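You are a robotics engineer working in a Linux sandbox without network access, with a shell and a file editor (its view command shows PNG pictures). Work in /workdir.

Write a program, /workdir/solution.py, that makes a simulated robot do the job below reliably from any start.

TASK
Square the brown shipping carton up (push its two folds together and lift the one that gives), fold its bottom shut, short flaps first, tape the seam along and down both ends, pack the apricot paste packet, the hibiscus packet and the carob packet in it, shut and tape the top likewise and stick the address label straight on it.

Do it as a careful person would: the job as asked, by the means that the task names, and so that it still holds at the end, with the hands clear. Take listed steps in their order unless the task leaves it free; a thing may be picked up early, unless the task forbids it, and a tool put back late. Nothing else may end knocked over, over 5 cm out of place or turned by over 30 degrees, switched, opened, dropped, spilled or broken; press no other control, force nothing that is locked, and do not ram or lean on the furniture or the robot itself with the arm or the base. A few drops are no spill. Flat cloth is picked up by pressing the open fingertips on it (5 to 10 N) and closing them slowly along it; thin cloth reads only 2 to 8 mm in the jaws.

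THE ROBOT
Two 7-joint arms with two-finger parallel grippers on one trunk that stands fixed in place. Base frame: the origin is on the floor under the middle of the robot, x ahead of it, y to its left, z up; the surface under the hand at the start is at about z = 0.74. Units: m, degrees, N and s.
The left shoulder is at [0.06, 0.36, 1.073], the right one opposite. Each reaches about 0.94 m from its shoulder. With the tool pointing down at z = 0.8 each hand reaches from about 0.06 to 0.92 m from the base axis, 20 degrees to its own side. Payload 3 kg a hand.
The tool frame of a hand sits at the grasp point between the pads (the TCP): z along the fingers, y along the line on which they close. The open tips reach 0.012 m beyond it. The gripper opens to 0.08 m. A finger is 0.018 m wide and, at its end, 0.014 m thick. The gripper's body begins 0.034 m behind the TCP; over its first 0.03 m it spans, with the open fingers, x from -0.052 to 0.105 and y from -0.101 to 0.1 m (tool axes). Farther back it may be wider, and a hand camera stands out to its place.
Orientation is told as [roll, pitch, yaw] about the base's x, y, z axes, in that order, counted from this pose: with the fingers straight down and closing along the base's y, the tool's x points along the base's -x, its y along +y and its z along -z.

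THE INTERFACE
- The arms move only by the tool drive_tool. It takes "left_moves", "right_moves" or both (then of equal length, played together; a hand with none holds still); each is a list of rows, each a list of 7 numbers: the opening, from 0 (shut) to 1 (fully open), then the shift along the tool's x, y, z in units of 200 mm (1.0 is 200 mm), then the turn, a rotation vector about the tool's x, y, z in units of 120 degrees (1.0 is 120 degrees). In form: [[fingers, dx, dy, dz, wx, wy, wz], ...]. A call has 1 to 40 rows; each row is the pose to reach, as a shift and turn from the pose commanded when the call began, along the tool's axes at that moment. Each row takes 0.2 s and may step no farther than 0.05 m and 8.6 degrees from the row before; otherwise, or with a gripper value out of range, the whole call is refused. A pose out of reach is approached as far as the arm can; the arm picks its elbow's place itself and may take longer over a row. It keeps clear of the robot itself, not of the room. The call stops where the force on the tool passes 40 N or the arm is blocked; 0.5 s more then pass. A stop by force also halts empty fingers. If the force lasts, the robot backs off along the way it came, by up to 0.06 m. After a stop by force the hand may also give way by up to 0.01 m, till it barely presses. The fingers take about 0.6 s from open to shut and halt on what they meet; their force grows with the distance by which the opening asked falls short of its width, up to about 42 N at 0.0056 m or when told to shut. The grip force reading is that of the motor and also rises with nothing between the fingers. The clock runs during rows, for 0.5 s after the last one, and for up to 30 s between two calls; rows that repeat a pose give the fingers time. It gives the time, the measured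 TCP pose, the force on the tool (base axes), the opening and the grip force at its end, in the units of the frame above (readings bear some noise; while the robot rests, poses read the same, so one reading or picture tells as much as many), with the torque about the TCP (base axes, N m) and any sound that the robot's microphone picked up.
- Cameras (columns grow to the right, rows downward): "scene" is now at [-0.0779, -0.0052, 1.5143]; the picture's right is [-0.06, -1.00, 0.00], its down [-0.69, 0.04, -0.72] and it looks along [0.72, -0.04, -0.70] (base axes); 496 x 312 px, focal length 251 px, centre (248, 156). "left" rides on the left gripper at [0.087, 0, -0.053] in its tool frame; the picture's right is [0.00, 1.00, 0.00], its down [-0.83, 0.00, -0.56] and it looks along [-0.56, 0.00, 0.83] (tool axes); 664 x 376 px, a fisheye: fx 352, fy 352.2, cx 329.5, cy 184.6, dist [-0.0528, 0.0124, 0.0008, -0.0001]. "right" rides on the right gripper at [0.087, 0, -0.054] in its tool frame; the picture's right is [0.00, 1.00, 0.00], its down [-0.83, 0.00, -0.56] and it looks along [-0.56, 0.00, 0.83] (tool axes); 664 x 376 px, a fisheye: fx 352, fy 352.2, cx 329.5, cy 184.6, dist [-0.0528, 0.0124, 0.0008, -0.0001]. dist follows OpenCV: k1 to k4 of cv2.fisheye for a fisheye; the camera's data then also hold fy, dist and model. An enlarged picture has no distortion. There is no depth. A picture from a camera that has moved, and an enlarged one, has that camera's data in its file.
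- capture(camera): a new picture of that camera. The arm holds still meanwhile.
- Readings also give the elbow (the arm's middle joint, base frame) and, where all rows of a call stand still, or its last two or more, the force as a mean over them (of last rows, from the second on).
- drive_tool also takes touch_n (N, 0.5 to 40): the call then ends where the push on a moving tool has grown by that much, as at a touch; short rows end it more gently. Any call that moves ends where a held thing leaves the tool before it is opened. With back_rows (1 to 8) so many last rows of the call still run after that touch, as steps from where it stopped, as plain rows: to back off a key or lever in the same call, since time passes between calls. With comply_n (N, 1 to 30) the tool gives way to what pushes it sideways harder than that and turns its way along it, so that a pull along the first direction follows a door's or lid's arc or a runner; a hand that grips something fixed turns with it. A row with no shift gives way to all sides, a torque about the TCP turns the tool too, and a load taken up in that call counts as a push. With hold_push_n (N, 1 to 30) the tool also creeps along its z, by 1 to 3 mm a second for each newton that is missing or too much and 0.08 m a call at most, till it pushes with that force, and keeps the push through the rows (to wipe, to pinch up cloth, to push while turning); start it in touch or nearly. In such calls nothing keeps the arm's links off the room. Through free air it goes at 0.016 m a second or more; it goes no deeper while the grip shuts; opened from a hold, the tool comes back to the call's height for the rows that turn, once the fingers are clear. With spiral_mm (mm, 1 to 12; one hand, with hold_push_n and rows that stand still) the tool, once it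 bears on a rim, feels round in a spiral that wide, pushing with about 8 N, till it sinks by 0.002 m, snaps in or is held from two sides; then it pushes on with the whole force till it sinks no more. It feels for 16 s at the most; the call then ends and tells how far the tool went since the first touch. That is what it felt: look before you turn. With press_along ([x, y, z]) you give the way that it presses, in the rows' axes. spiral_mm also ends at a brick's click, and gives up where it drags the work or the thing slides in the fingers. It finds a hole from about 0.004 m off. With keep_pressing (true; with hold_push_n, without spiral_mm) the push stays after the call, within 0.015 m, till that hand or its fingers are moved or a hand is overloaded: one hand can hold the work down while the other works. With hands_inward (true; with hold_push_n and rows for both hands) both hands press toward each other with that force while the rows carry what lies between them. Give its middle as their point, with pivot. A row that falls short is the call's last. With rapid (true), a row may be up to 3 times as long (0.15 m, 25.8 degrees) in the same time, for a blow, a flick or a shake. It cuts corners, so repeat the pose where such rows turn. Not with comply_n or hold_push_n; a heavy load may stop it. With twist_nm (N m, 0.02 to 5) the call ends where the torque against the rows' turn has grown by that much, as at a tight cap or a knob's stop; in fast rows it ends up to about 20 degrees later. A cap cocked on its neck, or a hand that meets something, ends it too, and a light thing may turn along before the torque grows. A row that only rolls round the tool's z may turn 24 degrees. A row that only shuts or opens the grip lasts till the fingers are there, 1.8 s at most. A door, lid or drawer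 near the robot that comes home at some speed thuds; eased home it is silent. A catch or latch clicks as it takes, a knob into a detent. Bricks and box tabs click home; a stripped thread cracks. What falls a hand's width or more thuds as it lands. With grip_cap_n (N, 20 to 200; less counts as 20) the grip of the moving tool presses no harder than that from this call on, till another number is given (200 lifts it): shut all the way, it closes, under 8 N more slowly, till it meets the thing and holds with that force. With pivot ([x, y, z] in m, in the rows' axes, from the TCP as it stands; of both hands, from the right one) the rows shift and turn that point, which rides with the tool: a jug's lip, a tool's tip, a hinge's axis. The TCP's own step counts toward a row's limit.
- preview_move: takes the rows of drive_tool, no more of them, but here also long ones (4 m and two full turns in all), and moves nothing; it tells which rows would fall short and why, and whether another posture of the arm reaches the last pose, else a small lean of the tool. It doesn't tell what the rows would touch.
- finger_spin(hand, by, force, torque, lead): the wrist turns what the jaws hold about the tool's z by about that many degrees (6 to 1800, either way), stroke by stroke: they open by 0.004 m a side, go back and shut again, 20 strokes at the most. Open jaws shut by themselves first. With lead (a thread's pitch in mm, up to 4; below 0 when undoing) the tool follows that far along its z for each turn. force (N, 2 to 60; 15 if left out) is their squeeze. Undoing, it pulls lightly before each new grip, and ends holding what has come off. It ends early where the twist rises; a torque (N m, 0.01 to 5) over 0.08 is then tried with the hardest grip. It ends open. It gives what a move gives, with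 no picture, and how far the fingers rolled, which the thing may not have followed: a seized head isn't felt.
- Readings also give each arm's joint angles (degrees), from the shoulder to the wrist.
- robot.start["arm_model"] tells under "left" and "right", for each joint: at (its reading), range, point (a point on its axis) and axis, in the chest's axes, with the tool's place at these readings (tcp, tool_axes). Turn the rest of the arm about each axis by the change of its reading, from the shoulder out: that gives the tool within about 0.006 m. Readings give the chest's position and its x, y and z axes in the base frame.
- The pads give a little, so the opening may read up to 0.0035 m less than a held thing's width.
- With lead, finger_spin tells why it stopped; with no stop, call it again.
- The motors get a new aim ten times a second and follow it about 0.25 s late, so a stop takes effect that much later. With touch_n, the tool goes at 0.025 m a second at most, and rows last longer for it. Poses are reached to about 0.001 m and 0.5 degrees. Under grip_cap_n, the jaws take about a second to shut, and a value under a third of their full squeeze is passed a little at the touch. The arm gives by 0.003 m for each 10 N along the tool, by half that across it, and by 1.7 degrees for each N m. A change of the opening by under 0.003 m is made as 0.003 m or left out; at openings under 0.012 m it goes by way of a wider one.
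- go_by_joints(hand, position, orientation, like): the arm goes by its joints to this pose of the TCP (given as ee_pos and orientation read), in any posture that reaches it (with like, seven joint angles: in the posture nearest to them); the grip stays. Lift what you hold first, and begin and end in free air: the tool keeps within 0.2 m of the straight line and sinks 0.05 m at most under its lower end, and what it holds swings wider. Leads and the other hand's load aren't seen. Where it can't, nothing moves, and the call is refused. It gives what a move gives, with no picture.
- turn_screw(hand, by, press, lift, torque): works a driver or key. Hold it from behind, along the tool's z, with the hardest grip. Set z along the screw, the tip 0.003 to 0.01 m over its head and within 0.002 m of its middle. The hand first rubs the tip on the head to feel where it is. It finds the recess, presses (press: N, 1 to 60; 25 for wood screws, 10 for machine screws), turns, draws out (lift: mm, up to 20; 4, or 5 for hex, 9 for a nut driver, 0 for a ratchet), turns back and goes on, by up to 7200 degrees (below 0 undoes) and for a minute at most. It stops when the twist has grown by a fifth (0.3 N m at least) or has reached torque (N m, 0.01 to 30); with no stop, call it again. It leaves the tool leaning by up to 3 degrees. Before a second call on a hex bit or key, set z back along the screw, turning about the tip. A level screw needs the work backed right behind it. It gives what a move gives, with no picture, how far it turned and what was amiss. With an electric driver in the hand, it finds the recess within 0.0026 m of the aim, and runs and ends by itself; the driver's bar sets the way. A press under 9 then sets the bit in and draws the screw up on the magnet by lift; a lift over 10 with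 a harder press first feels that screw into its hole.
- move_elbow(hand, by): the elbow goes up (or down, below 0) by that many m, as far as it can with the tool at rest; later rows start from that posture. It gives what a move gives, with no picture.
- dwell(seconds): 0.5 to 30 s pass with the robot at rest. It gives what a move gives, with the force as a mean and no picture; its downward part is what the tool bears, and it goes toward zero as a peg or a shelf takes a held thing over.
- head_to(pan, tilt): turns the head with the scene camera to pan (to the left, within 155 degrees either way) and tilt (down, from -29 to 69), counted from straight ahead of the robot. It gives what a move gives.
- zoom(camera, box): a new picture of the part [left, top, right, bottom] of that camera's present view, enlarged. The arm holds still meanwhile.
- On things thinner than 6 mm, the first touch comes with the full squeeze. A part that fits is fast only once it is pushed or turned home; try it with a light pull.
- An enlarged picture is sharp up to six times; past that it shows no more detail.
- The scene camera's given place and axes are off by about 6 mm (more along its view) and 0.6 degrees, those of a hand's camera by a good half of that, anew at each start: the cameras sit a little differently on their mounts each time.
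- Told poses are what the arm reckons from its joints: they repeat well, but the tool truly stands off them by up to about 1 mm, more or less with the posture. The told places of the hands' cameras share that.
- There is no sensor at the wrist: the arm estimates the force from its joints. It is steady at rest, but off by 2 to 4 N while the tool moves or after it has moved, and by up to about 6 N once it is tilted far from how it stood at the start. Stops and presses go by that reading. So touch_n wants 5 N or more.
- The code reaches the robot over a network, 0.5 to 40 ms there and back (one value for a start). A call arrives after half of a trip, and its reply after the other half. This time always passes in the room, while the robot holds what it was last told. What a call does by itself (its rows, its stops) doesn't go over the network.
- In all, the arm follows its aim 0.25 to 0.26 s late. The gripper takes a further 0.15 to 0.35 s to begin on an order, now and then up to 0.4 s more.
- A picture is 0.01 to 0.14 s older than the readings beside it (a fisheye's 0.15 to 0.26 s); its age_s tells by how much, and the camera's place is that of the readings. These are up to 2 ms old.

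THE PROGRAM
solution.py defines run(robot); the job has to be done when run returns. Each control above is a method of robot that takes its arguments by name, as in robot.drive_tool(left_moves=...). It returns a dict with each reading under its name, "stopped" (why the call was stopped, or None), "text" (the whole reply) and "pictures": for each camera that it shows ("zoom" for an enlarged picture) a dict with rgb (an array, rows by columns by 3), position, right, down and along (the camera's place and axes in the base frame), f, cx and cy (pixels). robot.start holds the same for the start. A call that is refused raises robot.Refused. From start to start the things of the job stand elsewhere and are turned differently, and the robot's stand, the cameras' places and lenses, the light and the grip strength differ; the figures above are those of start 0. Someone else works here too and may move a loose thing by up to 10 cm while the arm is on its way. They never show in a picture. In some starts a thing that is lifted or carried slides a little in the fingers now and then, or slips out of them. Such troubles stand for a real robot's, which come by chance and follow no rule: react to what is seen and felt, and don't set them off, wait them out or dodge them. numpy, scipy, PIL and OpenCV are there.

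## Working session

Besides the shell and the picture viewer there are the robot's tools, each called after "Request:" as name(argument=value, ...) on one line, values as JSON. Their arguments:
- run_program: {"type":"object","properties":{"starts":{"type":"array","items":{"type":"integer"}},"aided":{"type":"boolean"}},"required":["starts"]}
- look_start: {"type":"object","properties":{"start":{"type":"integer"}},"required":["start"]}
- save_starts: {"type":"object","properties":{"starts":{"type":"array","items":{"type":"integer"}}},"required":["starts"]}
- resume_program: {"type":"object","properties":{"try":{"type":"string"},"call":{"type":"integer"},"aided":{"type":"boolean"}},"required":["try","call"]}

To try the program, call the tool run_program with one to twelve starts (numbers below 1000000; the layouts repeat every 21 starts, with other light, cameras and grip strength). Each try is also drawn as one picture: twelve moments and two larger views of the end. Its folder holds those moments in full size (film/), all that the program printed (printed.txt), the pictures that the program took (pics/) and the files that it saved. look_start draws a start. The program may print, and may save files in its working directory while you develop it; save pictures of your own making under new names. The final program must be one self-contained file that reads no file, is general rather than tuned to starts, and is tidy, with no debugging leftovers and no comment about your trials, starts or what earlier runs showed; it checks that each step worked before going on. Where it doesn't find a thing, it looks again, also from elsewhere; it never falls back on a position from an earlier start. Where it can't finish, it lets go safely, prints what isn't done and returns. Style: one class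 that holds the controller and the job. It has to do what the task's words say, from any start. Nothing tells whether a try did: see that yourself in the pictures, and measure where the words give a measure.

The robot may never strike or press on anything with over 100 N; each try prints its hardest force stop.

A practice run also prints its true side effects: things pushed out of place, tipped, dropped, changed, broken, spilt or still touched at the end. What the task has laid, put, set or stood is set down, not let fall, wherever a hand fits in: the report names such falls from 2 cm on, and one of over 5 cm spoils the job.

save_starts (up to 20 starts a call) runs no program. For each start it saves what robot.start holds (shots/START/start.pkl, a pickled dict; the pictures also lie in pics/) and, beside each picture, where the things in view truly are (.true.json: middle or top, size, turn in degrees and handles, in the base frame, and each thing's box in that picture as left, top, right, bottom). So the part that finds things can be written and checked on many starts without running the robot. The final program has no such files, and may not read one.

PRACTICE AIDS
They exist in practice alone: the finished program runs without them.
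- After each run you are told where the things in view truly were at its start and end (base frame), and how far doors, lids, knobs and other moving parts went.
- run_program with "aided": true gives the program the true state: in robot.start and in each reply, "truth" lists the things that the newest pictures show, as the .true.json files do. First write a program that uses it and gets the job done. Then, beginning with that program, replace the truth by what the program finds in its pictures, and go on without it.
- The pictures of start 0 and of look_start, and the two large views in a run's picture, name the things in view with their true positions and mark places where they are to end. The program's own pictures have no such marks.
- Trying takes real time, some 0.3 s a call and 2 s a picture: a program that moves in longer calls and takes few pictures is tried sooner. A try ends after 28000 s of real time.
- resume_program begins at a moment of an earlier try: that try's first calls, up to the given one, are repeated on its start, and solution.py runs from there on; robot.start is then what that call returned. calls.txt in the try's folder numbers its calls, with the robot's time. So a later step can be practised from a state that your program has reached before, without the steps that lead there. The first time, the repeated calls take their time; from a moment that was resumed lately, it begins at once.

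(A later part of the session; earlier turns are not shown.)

```bash
cd /workdir; cat src/a_geo.py
```

```text
import contextlib
import functools
import itertools
import math

import cv2
import numpy as np
from scipy.optimize import minimize
from scipy.spatial.transform import Rotation

X, Y, Z = np.eye(3)
TOOL_DOWN = np.diag([-1.0, 1.0, -1.0])
HANDS = ("left", "right")
SHOULDER = {"left": np.array([0.06, 0.36, 1.073]), "right": np.array([0.06, -0.36, 1.073])}
MIRROR = {"left": np.array([1.0, 1, 1]), "right": np.array([1.0, -1, 1])}
JOINT_LOW = np.array([-164.0, -99, -164, 30, -164, -33, -209])
JOINT_HIGH = np.array([164.0, 99, 164, 174, 164, 179, 119])


def vec(*values):
    return np.array(values, float)


def sin(deg):
    return math.sin(math.radians(deg))


def cos(deg):
    return math.cos(math.radians(deg))


def unit(v):
    return v / math.hypot(*v)


def heading(deg):
    return vec(cos(deg), sin(deg), 0)


def yaw_of(v):
    return math.degrees(math.atan2(v[1], v[0]))


def wrap(deg, period=360):
    return (deg + period / 2) % period - period / 2


def left_of(v):
    return vec(-v[1], v[0], 0)


def flat(v):
    return vec(v[0], v[1], 0)


def turn(axis, deg):
    return cv2.Rodrigues(axis * (math.radians(deg) / math.hypot(*axis)))[0]


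def axes(z, x):
    """Tool axes with the fingers along z and the camera towards x."""
    z = unit(z)
    x = unit(x - z * (x @ z))
    return np.column_stack([x, np.cross(z, x), z])


def leaning(d, deg, camera=1):
    """Fingers down and leaning towards d, side by side across d; camera on the side of d or opposite."""
    return axes(d * sin(deg) - Z * cos(deg), camera * (d * cos(deg) + Z * sin(deg)))


def placing(point, R, tool_point):
    """The pose with axes R that brings a point of the tool to a point of the room."""
    return np.asarray(point, float) - R @ np.asarray(tool_point, float), R


def beads(a, b, count, radius):
    """Spheres on a line, as rows of x, y, z, radius."""
    return vec(*a, radius) + np.arange(count)[:, None] / (count - 1) * vec(*np.subtract(b, a), 0)


PALM = np.vstack([beads((0, -0.077, -0.06), (0, 0.077, -0.06), 5, 0.03), beads((0, 0, -0.11), (0, 0, -0.25), 4, 0.05),
                  beads((0.04, 0, -0.07), (0.087, 0, -0.055), 2, 0.022), (-0.04, 0, -0.057, 0.02)])


def fingers(jaws):
    return np.array([(0, side * (0.04 * jaws + y), z, radius) for side in (-1, 1)
                     for y, z, radius in ((0.007, 0.002, 0.011), (0.013, -0.014, 0.013), (0.019, -0.03, 0.016))])


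def links(q):
    """Axes of the left arm's upper arm, forearm and its bowed end, and the places of its elbow and wrist."""
    upper = turn(Z, -q[0]) @ turn(Y, q[1]) @ turn(Z, -q[2])
    lower = upper @ turn(Y, q[3])
    elbow = SHOULDER["left"] + upper @ vec(0.0825, 0, 0.316)
    return upper, lower, lower @ turn(Z, -q[4]), elbow, elbow + lower @ vec(-0.0825, 0, 0.384)


def forward(hand, q):
    """The tool pose at the given joint angles."""
    bow, wrist = links(q)[2::2]
    flange, mirror = bow @ turn(Y, q[5]), MIRROR[hand]
    return (wrist + flange @ vec(-0.088, 0, 0.207)) * mirror, mirror[:, None] * (flange @ turn(Z, -q[6])) * mirror


def postures(hand, p, R):
    """All joint solutions of a tool pose, sampled along the last joint: angles, elbow tilts, elbows, wrists, forearm ends."""
    mirror = MIRROR[hand]
    p, R, shoulder = p * mirror, mirror[:, None] * R * mirror, SHOULDER["left"]
    q7 = np.radians(np.tile(np.arange(JOINT_LOW[6] + 2, JOINT_HIGH[6], 3.0), 2))
    branch = np.repeat([1.0, -1.0], len(q7) // 2)
    x6, z6 = np.outer(np.cos(q7), R[:, 0]) + np.outer(np.sin(q7), R[:, 1]), R[:, 2]
    d = p - 0.207 * z6 + 0.088 * x6 - shoulder
    upper, lower = math.hypot(0.316, 0.0825), math.hypot(0.384, 0.0825)
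    crank = math.atan2(0.0825, 0.316)
    with np.errstate(invalid="ignore", divide="ignore"):
        q4 = np.arccos(((d * d).sum(1) - upper ** 2 - lower ** 2) / (2 * upper * lower))
        q4 += crank + math.atan2(0.0825, 0.384)
        dx, dz = upper * np.sin(crank - q4) - 0.0825, upper * np.cos(crank - q4) + 0.384
        along, side = d @ z6, (d * x6).sum(1)
        q6 = branch * np.arccos(dz / np.hypot(along, side)) - np.arctan2(side, along)
        c6, s6, c4, s4 = (f(a)[:, None] for a in (q6, q4) for f in (np.cos, np.sin))
        z4, x5 = c6 * z6 - s6 * x6, c6 * x6 + s6 * z6
        x4 = (d - dz[:, None] * z4) / dx[:, None]
        y4 = np.cross(z4, x4)
        q5 = np.arctan2(-(x5 * y4).sum(1), (x5 * x4).sum(1))
        z3, x3 = c4 * z4 - s4 * x4, c4 * x4 + s4 * z4
        sign = np.where(y4[:, 1] * z3[:, 0] - y4[:, 0] * z3[:, 1] < 0, -1.0, 1.0)
        q2, q1 = sign * np.arccos(z3[:, 2]), np.arctan2(-sign * z3[:, 1], sign * z3[:, 0])
        y2 = np.column_stack([np.sin(q1), np.cos(q1), 0 * q1])
        q3 = np.arctan2(-(x3 * y2).sum(1), (x3 * np.cross(y2, z3)).sum(1))
        q = np.degrees(np.column_stack([q1, q2, q3, q4, q5, q6, q7]))
        q[:, 5] = wrap(q[:, 5] - 73) + 73
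        ok = ((q > JOINT_LOW) & (q < JOINT_HIGH)).all(1)
        elbow = shoulder + 0.316 * z3 + 0.0825 * x3
        level = np.cross(Z, d)
        tilt = np.degrees(np.arccos(np.clip((y4 * level).sum(1) / np.linalg.norm(level, axis=1), -1, 1)))
    wrist = (d + shoulder)[ok]
    return q[ok], tilt[ok], elbow[ok] * mirror, wrist * mirror, (wrist - 0.08 * np.cross(z6, x6[ok])) * mirror


def strains(q, tilt):
    """How awkward postures are: elbow swung out, joints near their ends, arm stretched, wrist straight."""
    room = np.minimum(q - JOINT_LOW, JOINT_HIGH - q)
    return ((tilt / 45) ** 2 + np.clip(1 - room / vec(20, 20, 20, 25, 20, 20, 25), 0, 1) ** 2 @ vec(2, 2, 2, 7, 2, 2, 2)
            + np.clip(1 - q[:, 5] / 25, 0, 2) ** 2 + (q[:, 0] / 150) ** 2 + (q[:, 2] / 90) ** 2)


def spheres(hand, q, jaws):
    """The arm and its hand at the given joint angles, as rows of x, y, z, radius."""
    upper, lower, bow, elbow, wrist = links(q)
    inner = -bow[:, 1]
    arm = np.vstack([beads(SHOULDER["left"], elbow, 4, 0.07), beads(elbow - 0.06 * upper[:, 1], elbow + 0.06 * upper[:, 1], 2, 0.057),
                     beads(elbow, wrist - 0.24 * lower[:, 2], 3, 0.06), beads(wrist, wrist + 0.08 * inner, 2, 0.052),
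                     beads(wrist - 0.18 * lower[:, 2] + 0.05 * inner, wrist - 0.05 * lower[:, 2] + 0.09 * inner, 3, 0.037)])
    return np.vstack([arm * (*MIRROR[hand], 1), carried(np.vstack([PALM, fingers(jaws)]), *forward(hand, q))])


def carried(balls, p, R):
    return np.column_stack([p + balls[:, :3] @ R.T, balls[:, 3]])


def gap(a, b):
    return (np.linalg.norm(a[:, None, :3] - b[:, :3], axis=2) - a[:, 3:] - b[:, 3]).min()


def clearances(balls, blocks):
    """The least distance of spheres from each block: rows of x, y, yaw, middle and half sizes, as for block()."""
    dx, dy, up = balls[:, :1] - blocks[:, 0], balls[:, 1:2] - blocks[:, 1], balls[:, 2:3] - TABLE + 0 * blocks[:, 0]
    c, s = np.cos(np.radians(blocks[:, 2])), np.sin(np.radians(blocks[:, 2]))
    outside = abs(np.dstack([c * dx + s * dy, c * dy - s * dx, up]) - blocks[:, 3:6]) - blocks[:, 6:]
    return (np.linalg.norm(np.maximum(outside, 0), axis=2) + np.minimum(outside.max(2), 0) - balls[:, 3:]).min(0)
```

```bash
cd /workdir; cat src/b_poses.py
```

```text
# Goals of the hands: dicts from a hand to (position, axes, opening).

LOW_RIM, HIGH_RIM = TABLE + WALL + BOARD, TABLE + WALL + FLAP
TIP, HEEL, TOE = vec(0, 0, 0.012), vec(-0.009, 0, 0.012), vec(0.009, 0, 0.012)

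# The gun's frame: from the roll's middle along the handle to the head, to the left of that and up, as it lies.
ROLLER, GRIP, GUN_TILT = vec(0.104, -0.056, 0), vec(-0.074, -0.022, 0.007), 5
GUN = np.vstack([beads((-0.177, -0.022, 0), (-0.067, -0.022, 0), 4, 0.017), beads(ROLLER - 0.015 * Z, ROLLER + 0.015 * Z, 2, 0.015),
                 [(0.028 * cos(a), 0.028 * sin(a), 0, 0.033) for a in range(0, 360, 60)], (0.063, -0.041, 0, 0.028)])
GUN_AXES = axes(-Z * cos(GUN_TILT) - X * sin(GUN_TILT), -X)
GUN_IN_HAND = carried(GUN, -GRIP @ GUN_AXES, GUN_AXES.T)


def frame(x, y, yaw):
    return vec(x, y, 0), heading(yaw)


def pressing(hand, place, spin, lean):
    """Fingertips on the middle of the flat carton."""
    centre, u = frame(*place)
    return {hand: (*placing(centre + (TABLE + 0.004) * Z, leaning(turn(Z, spin) @ u, lean, -1), TOE if lean else TIP), 1.0)}


def folding(place, camera, angle, push, press=0.0):
    """The left hand behind the fold that stays down and the right hand on the other, the short walls raised by angle."""
    middle, u = frame(*place)
    foot = middle + u * (run_in(angle) - HALF_FLAT) + TABLE * Z
    lean = np.interp(angle, (40, 68), (0, 23))
    p, R = placing(foot + push * u + (0.001 + 0.018 * sin(lean)) * Z, leaning(u, lean, -1), HEEL)
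    body = p + R @ vec(-0.052, 0, -0.04) - foot
    p -= u * max(0, body @ u - body[2] * cos(angle) / max(sin(angle), 0.01) + BOARD - push)
    fold = foot + 2 * HALF_LONG * u + 2 * HALF_WIDE * (cos(angle) * u + sin(angle) * Z)
    fold += (0.0015 + 0.004 * max(0, cos(angle)) - press) * Z + (np.interp(angle, (60, 88), (0.018, -0.003)) - push) * u
    slanted = leaning(-u, np.interp(angle, (60, 90, 135), (8, 20, 35)), camera)
    return {"left": (p, R, 0.25), "right": (*placing(fold, slanted, HEEL if camera > 0 else TOE), 0.7)}


def between(start, end, f):
    return start + f * vec(*(end - start)[:2], wrap(end[2] - start[2]))


def tumbling(start, end, shape, tilt, f, gap, lift=0.0):
    """Both hands on the carton's sides, the part f through a quarter turn that brings its near side up.

    The yaws of start and end point to the left hand. The shape gives half the width between the hands, how far the
    carton reaches behind and below the fingertips, how far above its middle these are and the hands' lean.
    The hands point ahead by tilt at first."""
    half, back, below, above, lean = shape
    centre, k = frame(*between(start, end, f))
    centre -= left_of(k) * above * f
    d = -Z * cos(tilt - 90 * f) - left_of(k) * sin(tilt - 90 * f)
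    centre[2] = TABLE + back * sin(90 * f) + below * cos(90 * f) + lift
    return {hand: (*placing(centre - n * (half + gap), axes(n * sin(lean) + d * cos(lean), d * sin(lean) - n * cos(lean)), HEEL), 0.6)
            for hand, n in (("left", -k), ("right", k))}


TUBE_UP = (HALF_LONG + BOARD, HALF_TUBE, 0.09, 0.0165, 50)
BOX_OVER = (HALF_WIDE + BOARD, HALF_LONG + BOARD, 0.1, 0, 55)
BOX_UP = (HALF_WIDE + BOARD, 0.075, HALF_LONG + BOARD, 0, 50)


def tucking(place, rim, along, up, jaws=1.0):
    """The inner finger of each hand at a short flap, so far inside and above its hinge."""
    centre, k = frame(*place)
    goals = {}
    for hand, n in (("left", -k), ("right", k)):
        R = axes(n * sin(20) - Z * cos(20), left_of(k))
        finger = TIP + Y * (0.007 + 0.04 * jaws) * np.sign(R[:, 1] @ n)
        goals[hand] = (*placing(centre + n * (along - HALF_LONG) + Z * (rim - BOARD + up), R, finger), jaws)
    return goals


def closing(place, rim, bend, radius=0.048):
    """The hands on the outsides of the long flaps, which are bent inwards by bend."""
    centre, t = frame(*place)
    return {hand: (*placing(centre + n * (radius * sin(bend) - BOARD * cos(bend) - HALF_WIDE)
                            + Z * (rim + radius * cos(bend) + BOARD * sin(bend)), leaning(n, 38, -1), TOE if bend > 52 else HEEL), 0.7)
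            for hand, n in (("left", -left_of(t)), ("right", left_of(t)))}


def holding(hand, place, back=0.0, up=0.0):
    """One hand's fingertips on both short flaps of the packed carton, close to the long flap on its own side."""
    centre, t = frame(*place)
    n = left_of(t) * (1 if hand == "right" else -1)
    return {hand: (*placing(centre + n * (0.028 - HALF_WIDE - back) + Z * (LOW_RIM - 0.006 + up), leaning(n, 12, -1), TIP), 1.0)}


def spreading(place, half, bend):
    """The hands on the insides of the flaps that stand half from the centre, which are bent outwards by bend."""
    centre, k = frame(*place)
    hinge = LOW_RIM - BOARD * (half > HALF_WIDE)
    return {hand: (*placing(centre + n * (half + 0.052 * sin(bend)) + Z * (hinge + 0.052 * cos(bend)), leaning(-n, 22, -1), TOE), 0.6)
            for hand, n in (("left", k), ("right", -k))}


def pinching(hand, place, rim, side, bend, camera):
    """The jaws round the flap on the side so many degrees from the seam's direction."""
    centre, out = frame(*place[:2], place[2] + side)
    half, hinge = (HALF_WIDE, rim) if side % 180 else (HALF_LONG, rim - BOARD)
    up = Z * cos(bend) - out * sin(bend)
    return {hand: (centre + out * (half + BOARD / 2) + Z * hinge + up * (FLAP - 0.014), axes(-up, camera * left_of(out)), 0.0)}


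def gun_grasps(place):
    """The jaws round the handle, close to the roll. In lifting they roll the gun towards its edge, so that it does not droop."""
    centre, a = frame(*place)
    R = turn(Z, place[2])
    return [[{"left": (centre + (TABLE + 0.029 + lift) * Z + R @ GRIP, turn(a, roll) @ R @ GUN_AXES, 0.0)} for lift, roll in zip((0, 0.09), rolls)]
            for rolls in ((0, -30), (0, 35), (10, 40), (20, 45))]


def taping(place, top, s, h, lean):
    """The gun with its roller s along the seam and h above the top, its handle leaning forwards."""
    centre, t = frame(*place)
    a, b = -Z * cos(lean) - t * sin(lean), -t * cos(lean) + Z * sin(lean)
    R = np.column_stack([a, b, np.cross(a, b)])
    return {"left": (centre + s * t + (top + h) * Z + R @ (GRIP - ROLLER), R @ GUN_AXES, 0.0)}


def steadying(place, top, s, spin, lean, camera, jaws=1.0):
    """The right hand's fingertips on the top, on both sides of the seam."""
    centre, t = frame(*place)
    R = leaning(turn(Z, spin) @ t, lean, camera)
    return {"right": (*placing(centre + s * t + top * Z, R, TIP - camera * 0.009 * sin(min(90, 4 * lean)) * X), jaws)}


GUN_STARTS, GUN_ENDS = [(-0.145, -0.01, -25), (-0.075, 0.0125, -25)], [(0.1, 0.0125, 50), (0.15, -0.044, 45)]
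AHEAD_OF_GUN = [(0.052, spin, lean, 1) for spin in (55, 45, 65) for lean in (45, 50)]
BEHIND_GUN = [(-0.055, spin, lean, -1) for spin in (0, 30) for lean in (0, 20, 40)]


def packet_grasps(place, height):
    centre, along = frame(*place)
    return [[{"left": (centre + (TABLE + TRAY + height - 0.006 + lift) * Z, turn(along, roll) @ leaning(way * along, 20), 0.0)} for lift in (0, 0.05)]
            for roll in (0, 6, -6) for way in (1, -1)]


def packing(place, along, roll, height):
    centre, k = frame(*place)
    across = -left_of(k)
    return {"left": (centre + along * k + 0.008 * across + (TABLE + height) * Z, turn(across, roll) @ leaning(across, 20), 0.0)}


SLOTS = {"apricot paste packet": (-0.056, -25, 0.06), "hibiscus packet": (-0.006, 0, 0.074), "carob packet": (0.058, 25, 0.068)}


def label_grasp(bend, d, lean):
    """The jaws round the label's free third, which begins at bend."""
    return {"right": (*placing(bend, axes(d * sin(lean) - Z * cos(lean), left_of(d)), (0, 0, 0.033)), 0.0)}


def labelling(place, slope):
    """The label with its far edge on the top and the rest sloping up to the jaws."""
    centre, t = frame(*place)
    edge = centre + t * LABEL_LONG / 2 + (LOW_RIM + 0.0005) * Z
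    return label_grasp(edge + (LABEL_LONG * 2 / 3 + 0.001 * (1 - slope / 45)) * (Z * sin(slope) - t * cos(slope)), t, 45 + slope / 3)


def only(hand, goals):
    return {hand: goals[hand]}


def moved(goals, by=0.0, back=0.0, jaws=None):
    """The same goals shifted, drawn back along the fingers or with another opening."""
    return {hand: (p + by - back * R[:, 2], R, opening if jaws is None else jaws) for hand, (p, R, opening) in goals.items()}
```

```bash
cd /workdir; cat src/c_arms.py
```

```text
class Job:
    """Makes up, packs, tapes and labels the carton. A step that did not work raises RuntimeError."""

    def __init__(self, robot):
        self.robot = robot
        self.state = robot.start
        self.aim = {hand: (*self.pose(hand), min(1.0, self.state[hand + "_opening"] / 0.08)) for hand in HANDS}
        self.tint = {camera: table_tint(picture) for camera, picture in robot.start.get("pictures", {}).items()}
        self.sounds, self.places, self.parks, self.homes = "", {}, {}, {}
        self.table = self.head = self.bench = self.dock = self.box = self.bends = self.load = None
        self.skew, self.rim, self.taped = (np.eye(3), np.zeros(3)), HIGH_RIM, False

    # ---------------------------------------------------------------- moving the arms

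    def pose(self, hand):
        R = Rotation.from_euler("xyz", self.state[hand + "_orientation"], degrees=True).as_matrix()
        return vec(*self.state[hand + "_ee_pos"]), R @ TOOL_DOWN

    def reading(self, hand, name):
        return np.array(self.state[f"{hand}_{name}"])

    def wait(self, seconds):
        self.state = self.robot.dwell(seconds=seconds)

    def rows(self, hand, path):
        p0, R0, _ = self.aim[hand]
        return [[float(jaws), *(R0.T @ (p - p0) / 0.2).tolist(),
                 *(Rotation.from_matrix(R0.T @ R).as_rotvec() / math.radians(120)).tolist()] for p, R, jaws in path]

    def move(self, *goals, step=0.04, swing=7.5, rest=0, exact=True, **options):
        """Drives the hands through the goals in straight lines, by so many m and degrees a row.

        Unless the move is exact, a goal out of reach is approached as far as the arm can."""
        path = [{hand: self.aim[hand] for hand in goals[0]}]
        for goal in goals:
            legs = {hand: (p, R, goal[hand][0] - p, Rotation.from_matrix(R.T @ goal[hand][1]).as_rotvec())
                    for hand, (p, R, _) in path[-1].items()}
            count = max(math.ceil(max(1, np.linalg.norm(shift) / step, math.degrees(np.linalg.norm(w)) / swing))
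                        for _, _, shift, w in legs.values())
            path += [{hand: (p + shift * f, R @ Rotation.from_rotvec(w * f).as_matrix(), goal[hand][2])
                      for hand, (p, R, shift, w) in legs.items()} for f in np.arange(1, count + 1) / count]
        path += path[-1:] * rest
        for first in range(1, len(path), 40):
            part, failed = path[first:first + 40], None
            self.state = self.robot.drive_tool(
                **{hand + "_moves": self.rows(hand, [row[hand] for row in part]) for hand in part[0]}, **options)
            self.sounds += " ".join(line for line in self.state["text"].splitlines() if "heard" in line)
            self.aim.update(part[-1])
            for hand, (p, _, jaws) in part[-1].items():
                short = math.dist(self.pose(hand)[0], p) > 0.012 + 0.0008 * math.hypot(*self.reading(hand, "wrist_force"))
                if short or self.state["stopped"] or f"{hand} hand out of reach" in self.state["text"]:
                    self.aim[hand] = (*self.pose(hand), jaws)
                failed = failed or self.state["stopped"] or (short and exact and f"the {hand} hand fell short of its goal")
            if failed:
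                raise RuntimeError(failed)

    def lower(self, goal):
        """Goes the last bit to a goal slowly, and back if a hand comes down on something."""
        before, free = self.here(*goal), {hand: self.reading(hand, "wrist_force") for hand in goal}
        self.move(goal, step=0.008)
        if max((self.reading(hand, "wrist_force") - free[hand])[2] for hand in goal) > 10:
            self.move(before, step=0.01)
            raise RuntimeError("a hand came down on something")

    def here(self, *hands, **change):
        return moved({hand: self.aim[hand] for hand in hands}, **change)

    def withdraw(self, hand, *shifts, step=0.04):
        self.move(*(self.here(hand, by=shift) for shift in shifts), step=step, exact=False)

    def course(self, hand, way):
        """How awkward a way is for an arm at best, and its postures at the goals, None at those out of reach.

        From its first posture on the arm moves its joints as little as it can; where one of them runs out, it swings round."""
        (middle, ahead), cost, tracks, last = frame(*self.table), np.zeros(1), [], None
        for p, R, _ in (goal[hand] for goal in way):
            q, tilt, *joints = postures(hand, p, R)
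            if not len(q):
                cost = np.maximum(cost, 30 + 100 * abs(np.linalg.norm(p - 0.207 * R[:, 2] - SHOULDER[hand]) - 0.5))
                tracks.append(None)
                continue
            strain = strains(q, tilt)
            for joint, room in zip(joints, (0.15, 0.09, 0.09)):
                strain += (np.clip(abs((joint - middle) @ left_of(ahead)) + room - TABLE_WIDTH / 2, 0, None) / 0.015) ** 2
            if last:
                nearest = ((q * q).sum(1) - 2 * last[2] @ q.T).argmin(1)
                usual = 30 + 250 * math.dist(p, last[0]) + 75 * np.linalg.norm(cv2.Rodrigues(R.T @ last[1])[0])
                q, strain = q[nearest], strain[nearest] + (np.clip(abs(q[nearest] - last[2]).max(1) - usual, 0, None) / 8) ** 2
            cost, last = np.maximum(cost, 30 * np.tanh(strain / 30)), (p, R, q)
            tracks.append(q)
        best = (cost + 0.01 * strain).argmin() if last else 0
        return cost[best], [None if q is None else q[best] for q in tracks]

    def hover(self, hand, p, R, height):
        """The place at travelling height over p, drawn in towards the shoulder as far as the reach demands."""
        inward = unit(flat(SHOULDER[hand] - p))
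        places = [flat(p) + Z * max(height, p[2]) + inward * back for back in np.arange(0, 0.3, 0.02)]
        return places[np.argmin([self.course(hand, [{hand: (place, R, 0)}])[0] + 0.25 * k for k, place in enumerate(places)])]

    def rise(self, *hands, height=1.07):
        if min(self.aim[hand][0][2] for hand in hands) < height - 0.01:
            self.move({hand: (self.hover(hand, p, R, height), R, jaws) for hand, (p, R, jaws) in self.here(*hands).items()})

    def swing_to(self, hand, p, R, way=()):
        """Takes a hand through free air to a pose, in the easiest posture for it and for the way that follows."""
        def via(f):
            place, turned = forward(hand, start + (goal - start) * f) if f < 1 else (p, R)
            return vec(*place[:2], max(place[2], low)), turned, jaws

        start, goal = self.reading(hand, "joint angles"), self.course(hand, [{hand: (p, R, 0)}, *way])[1][0]
        if goal is None:
            raise RuntimeError(f"the {hand} hand cannot reach {np.round(p, 2)}")
        parts, low, jaws = 1 + int(abs(goal - start)[:6].max() / 50), min(p[2], self.aim[hand][0][2]), self.aim[hand][2]
        for k in range(1, parts + 1):
            place, turned, _ = via(k / parts)
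            angles = Rotation.from_matrix(turned @ TOOL_DOWN).as_euler("xyz", degrees=True)
            try:
                self.state = self.robot.go_by_joints(hand=hand, position=place.tolist(), orientation=angles.tolist(),
                                                     like=(start + (goal - start) * k / parts).tolist())
                self.aim[hand] = (*self.pose(hand), jaws)
            except self.robot.Refused:
                self.move(*({hand: via((k - rest) / parts)} for rest in (0.8, 0.6, 0.4, 0.2, 0)), exact=False)
            if self.state["stopped"]:
                raise RuntimeError(self.state["stopped"])

    def approach(self, *way, height=1.07):
        """Brings the hands over the first goal of a way, in postures that suit all of it, and down to that goal."""
        self.rise(*way[0], height=height)
        self.move({hand: (*self.aim[hand][:2], jaws) for hand, (_, _, jaws) in way[0].items()})
        for hand, (p, R, _) in way[0].items():
            self.swing_to(hand, self.hover(hand, p, R, height), R, way)
        self.move(way[0])

    def park(self, *hands):
        """Lifts the hands and takes them out of the head camera's view of the carton."""
        hands = [hand for hand in hands or HANDS if np.linalg.norm(self.aim[hand][0] - self.parks[hand][0]) > 0.01]
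        if hands:
            self.rise(*hands)
        for hand in hands:
            self.swing_to(hand, *self.parks[hand][:2])

    # ---------------------------------------------------------------- planning

    def crowding(self, balls, margin, without=""):
        """How far spheres come inside a margin round the walls, the table, its back part and the things on it."""
        blocks = [(*self.table, 0, side * (TABLE_WIDTH / 2 + 0.5), 0, 2, 0.5, 2) for side in (-1, 1)]
        blocks += [(*self.table, WORK_DEPTH + 0.3 + back, 0, 0, 0.3, 1, height) for back, height in ((0, 0.1), (0.05, 0.3))]
        blocks += [(*self.table, 0.5, 0, -0.1 - margin, 0.5, 1, 0.1)]
        blocks += [(*place, *part) for name, place in self.places.items() if name != without for part in BULK.get(name, ())]
        blocks = np.array(blocks)
        room = clearances(balls, blocks)
        return ((np.maximum(0, margin - room) / 0.01) ** 2 + np.maximum(0, 0.005 - room) / 0.001 * (blocks[:, 5] == 0)).sum()

    def sweep(self, hand, way, without="", gun=False):
        """How awkward and how tight a way is for an arm, and the spheres that the arm takes up on it."""
        strain, track = self.course(hand, way)
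        balls = [carried(PALM, *goal[hand][:2]) if q is None else spheres(hand, q, goal[hand][2]) for goal, q in zip(way, track)]
        balls = np.vstack(balls + [carried(GUN_IN_HAND, *goal[hand][:2]) for goal in way if gun])
        return strain + self.crowding(balls, 0.015, without), balls

    def trouble(self, *way, without=""):
        return sum(self.sweep(hand, [goal for goal in way if hand in goal], without)[0] for hand in way[0])

    def folder(self, place):
        """The better side for the right hand's camera in squaring: the cost and the side."""
        return min((self.trouble(folding(place, camera, 0, -0.01), folding(place, camera, 60, 0),
                                 only("right", folding(place, camera, 135, 0))), camera) for camera in (1, -1))

    def tumbler(self, start, end, shape, tilts=(35, 50)):
        """The best tilt of the hands for a quarter turn: the cost and the tilt."""
        return min((self.trouble(*(tumbling(start, end, shape, tilt, f, 0.015) for f in (0, 0.25, 0.5, 0.75, 1))), tilt) for tilt in tilts)

    def steadier(self, place, top, options, guns):
        """The easiest way of holding the carton down that leaves room for the gun: the cost for both arms and the way."""
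        cost, left = self.sweep("left", [taping(place, top, *gun) for gun in guns], gun=True)
        arms = [self.sweep("right", [steadying(place, top, *option)]) for option in options]
        return min((cost + strain + (max(0, 0.005 - gap(left, right)) / 0.01) ** 2, option) for (strain, right), option in zip(arms, options))

    def footing(self, place, half, margin=0.02):
        """How badly a carton of these half sizes fits on the table at a place; a corner may stand out a little."""
        edge, (front, ahead) = outline(place, half), frame(*self.table)
        return self.crowding(edge, margin) + (max(0, 0.02 - ((edge[:, :3] - front) @ ahead).min()) / 0.035) ** 4

    def squaring_cost(self, place):
        middle, u = frame(*place)
        way = place - self.places["carton"]
        yield math.hypot(*way[:2]) / 0.1 + abs(wrap(way[2])) / 90
        yield self.footing(place, (HALF_FLAT, HALF_TUBE - 0.03), 0.012) + self.footing(place, (HALF_FLAT - 0.06, HALF_TUBE), 0.012)
        yield self.folder(place)[0]
        yield self.tumbler(vec(*(middle + 0.01 * u)[:2], place[2] + 180), self.bench, TUBE_UP)[0] / 2

    def bench_cost(self, place):
        """The carton's place for the work in which the hands face each other; its yaw points to the left hand."""
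        yield max(self.footing(place + side * Z, (HALF_LONG + BOARD, HALF_WIDE + BOARD)) for side in (0, 90))
        yield self.trouble(tucking(place, LOW_RIM, -0.075, 0.022, 0.2), tucking(place, HIGH_RIM, 0.038, 0.02)) / 2
        yield self.trouble(spreading(place, HALF_LONG, 90), spreading(place, HALF_WIDE, -16)) / 2
        yield self.tumbler(place, place, BOX_UP)[0] / 2
        yield self.tumbler(place, place, TUBE_UP)[0] / 2

    def dock_cost(self, place):
        """The carton's place for taping and labelling; its yaw is the way of the gun."""
        yield self.footing(place, (HALF_LONG + BOARD, HALF_WIDE + BOARD))
        yield self.steadier(place, LOW_RIM, BEHIND_GUN[:3], GUN_ENDS)[0]
        yield self.steadier(place, HIGH_RIM, AHEAD_OF_GUN[:4], GUN_STARTS)[0]
        yield self.steadier(place, LOW_RIM, AHEAD_OF_GUN[:4], GUN_STARTS)[0]
        yield self.trouble(closing(place, LOW_RIM, -70, 0.08), closing(place, HIGH_RIM, 90)) / 2 + self.trouble(labelling(place, 0)) / 2
        yield self.tumbler(place + 90 * Z, self.bench, BOX_OVER)[0] / 2

    def best_place(self, costs, yaws):
        """The place round the carton with the least sum of costs; hopeless ones are dropped early."""
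        def total(*place):
            for cost in itertools.accumulate(costs(vec(*place))):
                if cost > 2 * min(tried.values(), default=math.inf) + 5:
                    return cost + 10
            tried[place] = cost
            return cost

        front, ahead = frame(*self.table)
        middle = front + left_of(ahead) * ((frame(*self.places["carton"])[0] - front) @ left_of(ahead))
        tried = {}
        for depth, side, yaw in itertools.product((0.15, 0.12, 0.19, 0.22, 0.25), (0, 0.03, -0.03, 0.07, -0.07, 0.11), yaws):
            total(*(middle + depth * ahead + side * left_of(ahead))[:2], yaw)
        for seed in sorted(tried, key=tried.get)[:1 if min(tried.values()) < 4 else 4]:
            descend(total, vec(*seed), (0.02, 0.02, 7), 40)
        return vec(*min(tried, key=tried.get))
```

```bash
cd /workdir; cat src/d_look.py
```

```text
    # ---------------------------------------------------------------- looking

    def blind(self, camera):
        """Spheres round the parts of the robot that a camera may have in view, and round the gun while it is held."""
        parts = [carried(fingers(self.aim[hand][2]), *self.pose(hand)) + (0, 0, 0, 0.004) if hand == camera else
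                 spheres(hand, self.reading(hand, "joint angles"), self.aim[hand][2]) + (0, 0, 0, 0.015) for hand in HANDS]
        if self.load == "tape gun":
            parts.append(carried(GUN_IN_HAND, *self.pose("left")) + (0, 0, 0, 0.012))
        return np.vstack(parts)

    def shoot(self, camera, corners=None):
        """A new picture with what is needed to chart it; that of the head is enlarged round the given corners."""
        if camera in HANDS:
            self.wait(0.5)
            picture = self.robot.capture(camera=camera)["pictures"][camera]
        else:
            pixels = np.clip(project(self.head, corners), 0, self.head["rgb"].shape[1::-1])
            picture = self.robot.zoom(camera=camera, box=[int(v) for v in (*pixels.min(0), *pixels.max(0))])["pictures"]["zoom"]
            picture = {**picture, **{key: self.skew[0] @ picture[key] for key in ("position", "right", "down", "along")}}
            picture["position"] += self.skew[1]
        return picture, self.tint[camera], self.blind(camera), self.table

    def on_table(self, x, y):
        front, ahead = frame(*self.table)
        return 0 < (vec(x, y, 0) - front) @ ahead < WORK_DEPTH and abs((vec(x, y, 0) - front) @ left_of(ahead)) < TABLE_WIDTH / 2

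    def find_table(self, shots):
        views = [chart(*shot, vec(0.8, 0, TABLE), 1.2, 0.01) for shot in shots]
        rows, columns = np.nonzero(sum(view["table"] for view in views) > 0.5)
        if len(rows) < 1000:
            raise RuntimeError("the table is not in view")
        middle = views[0]["corner"] + 0.01 * vec(np.median(columns), np.median(rows), 0)
        fits = [fit(views, table_model, (*(middle - 0.35 * heading(yaw))[:2], yaw), (0.08, 0.08, 10)) for yaw in range(-60, 61, 30)]
        self.table = max(fits, key=lambda place: agreement(views, table_model(*place)))

    def choose_parks(self):
        """Finds each hand a place that is clear of the walls and of the head's view of the table's middle."""
        front, ahead = frame(*self.table)
        eye, middle = vec(*self.robot.start["pictures"]["scene"]["position"]), front + 0.2 * ahead + 0.05 * left_of(ahead) + 0.85 * Z
        view = np.array([(*(eye + (middle - eye) * f), 0.27 * f) for f in np.linspace(0.2, 1, 12)])
        for hand in HANDS:
            goals = [{hand: (SHOULDER[hand] + 0.42 * heading(bearing) + 0.05 * Z, leaning(ahead, 0, -1), 1.0)} for bearing in range(-60, 61, 5)]
            sweeps = [self.sweep(hand, [goal]) for goal in goals]
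            costs = [cost + max(0, -gap(balls[4:], view)) / 0.01 + np.linalg.norm(goal[hand][0] - middle) for (cost, balls), goal in zip(sweeps, goals)]
            self.parks[hand] = goals[np.argmin(costs)][hand]
        self.robot.head_to(pan=yaw_of(middle - eye), tilt=42)
        self.head = self.robot.capture(camera="scene")["pictures"]["scene"]

    def spot(self, name, shot, centre, span, pitch):
        """How like a thing the best match in one picture is, and its place. A good match where it was seen last counts first."""
        model, colour, size, height = THINGS[name]
        views = [chart(*shot, flat(centre) + (TABLE + height) * Z, span, pitch)]
        fits = [fit(views, model, self.places[name])] if name in self.places else []
        if not fits or likeness(views, model(*fits[0])) < 0.45:
            fits += search(views, model, colour, size, self.on_table)
        return max(((likeness(views, model(*place)), place) for place in fits if abs(place - centre)[:2].max() < span - 0.04),
                   key=lambda match: match[0], default=(-1, None))

    def survey(self, *names):
        """Looks for things from the parking places and, while one is missing, from along the table's edge."""
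        front, ahead = frame(*self.table)
        self.park()
        shots = [self.shoot(hand) for hand in HANDS] + [self.shoot("scene", block(*self.table, (0.25, 0, 0.05), (0.25, 0.62, 0.05)))]
        viewpoints = [("left", 0.33), ("right", -0.3), ("left", 0.05), ("right", -0.05)]
        while True:
            for name in list(names):
                sightings = [self.spot(name, shot, front + 0.23 * ahead, 0.65, 0.003) for shot in shots]
                best, place = max(sightings, key=lambda sighting: sighting[0])
                if best > LIKE:
                    near = [other for like, other in sightings if like > 0.7 * best and math.dist(other[:2], place[:2]) < 0.03]
                    self.places[name] = vec(*np.mean(near, 0)[:2], place[2])
                    names = [other for other in names if other != name]
            if not names:
                return
            if not viewpoints:
                raise RuntimeError("not found: " + ", ".join(names))
            hand, side = viewpoints.pop(0)
            R = leaning(ahead, 0, -1)
            self.swing_to(hand, self.hover(hand, front + 0.08 * ahead + side * left_of(ahead), R, 1.1), R)
            shots = [self.shoot(hand)]
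            self.park(hand)

    def see_carton(self, model, *guesses):
        """The carton's place and shape in the head's picture, near one of the guesses or wherever it has got to."""
        x, y, yaw, *shape = guesses[0]
        shot = self.shoot("scene", block(x, y, 0, (0, 0, 0.12), (0.24, 0.28, 0.12)))
        views = [chart(*shot, vec(x, y, TABLE + 0.08), 0.36, 0.0016, blur=1.5)]
        fits = [fit(views, model, guess) for guess in guesses]
        if max(likeness(views, model(*values)) for values in fits) < 0.5:
            fits += search(views, model, "brown", 0.2, self.on_table, yaw + vec(-24, -12, 0, 12, 24), shape)
        values = max(fits, key=lambda values: agreement(views, model(*values)))
        if likeness(views, model(*values)) < 0.3:
            raise RuntimeError("the carton does not have the shape that it should")
        return values

    def see_flat(self, *guesses):
        self.park()
        self.places["carton"] = self.see_carton(flat_model, *guesses)
        return self.places["carton"]

    def see_box(self, place, short, long):
        """Measures the standing carton; the arguments tell where it is expected and how its flaps are bent."""
        self.park()
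        values = self.see_carton(box_model(self.rim), (*place, short, long))
        self.box, self.bends = values[:3], values[3:]

    def measure_flat(self):
        """Measures the flat carton from two opposite sides, so that a hand camera's errors cancel, and sets the head right by it."""
        self.skew = np.eye(3), np.zeros(3)
        before = self.see_flat(self.places["carton"])
        centre = frame(*before)[0]
        hand = min(HANDS, key=lambda hand: np.linalg.norm(centre - SHOULDER[hand]))
        out = unit(flat(centre - SHOULDER[hand]))
        fits, slots = [], 0
        for d in (left_of(out), -left_of(out)):
            self.approach({hand: (centre - 0.08 * out - 0.11 * d + 1.02 * Z, leaning(d, 0, -1), 1.0)}, height=1.02)
            views = [chart(*self.shoot(hand), centre + (TABLE + 0.01) * Z, 0.3, 0.0012, blur=2)]
            fits.append(fit(views, flat_model, before))
            slots += agreement(views, slots_model(*fits[-1])) - agreement(views, slots_model(*fits[-1] + 180 * Z))
        after = self.see_flat(before)
        if math.dist(before[:2], after[:2]) > 0.012 or math.dist(fits[0][:2], fits[1][:2]) > 0.025:
            raise RuntimeError("the carton has moved")
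        seen, true = self.see_carton(flat_model, (*after, 0)), np.mean(fits, 0)
        spin = turn(Z, true[2] - seen[2])
        self.skew = spin, flat(true) - spin @ flat(seen) - Z * seen[3] / 1000
        self.places["carton"] = true + 180 * (slots < 0) * Z

    def reach_for(self, name, grasps, jaws):
        """Brings a hand close to a thing, looking at it from there until it is where it was thought; gives the easiest grasp."""
        for _ in range(4):
            place = self.places[name]
            choice = np.argmin([self.trouble(*way, without=name) for way in grasps(place)])
            way = grasps(place)[choice]
            (hand,) = way[0]
            near = moved(way[0], 0.04 * Z, 0.04, jaws)
            self.approach(near, *way)
            like, found = self.spot(name, self.shoot(hand), place, 0.22, 0.0012)
            if like > LIKE:
                found[2] = place[2] + wrap(found[2] - place[2], 180 if name in PACKETS else 360)
                self.places[name] = found
                if math.dist(found[:2], place[:2]) < 0.02 and abs(found[2] - place[2]) < 12:
                    return grasps(found)[choice]
            else:
                self.survey(name)
        raise RuntimeError(f"the {name} was not where it had been seen")
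```

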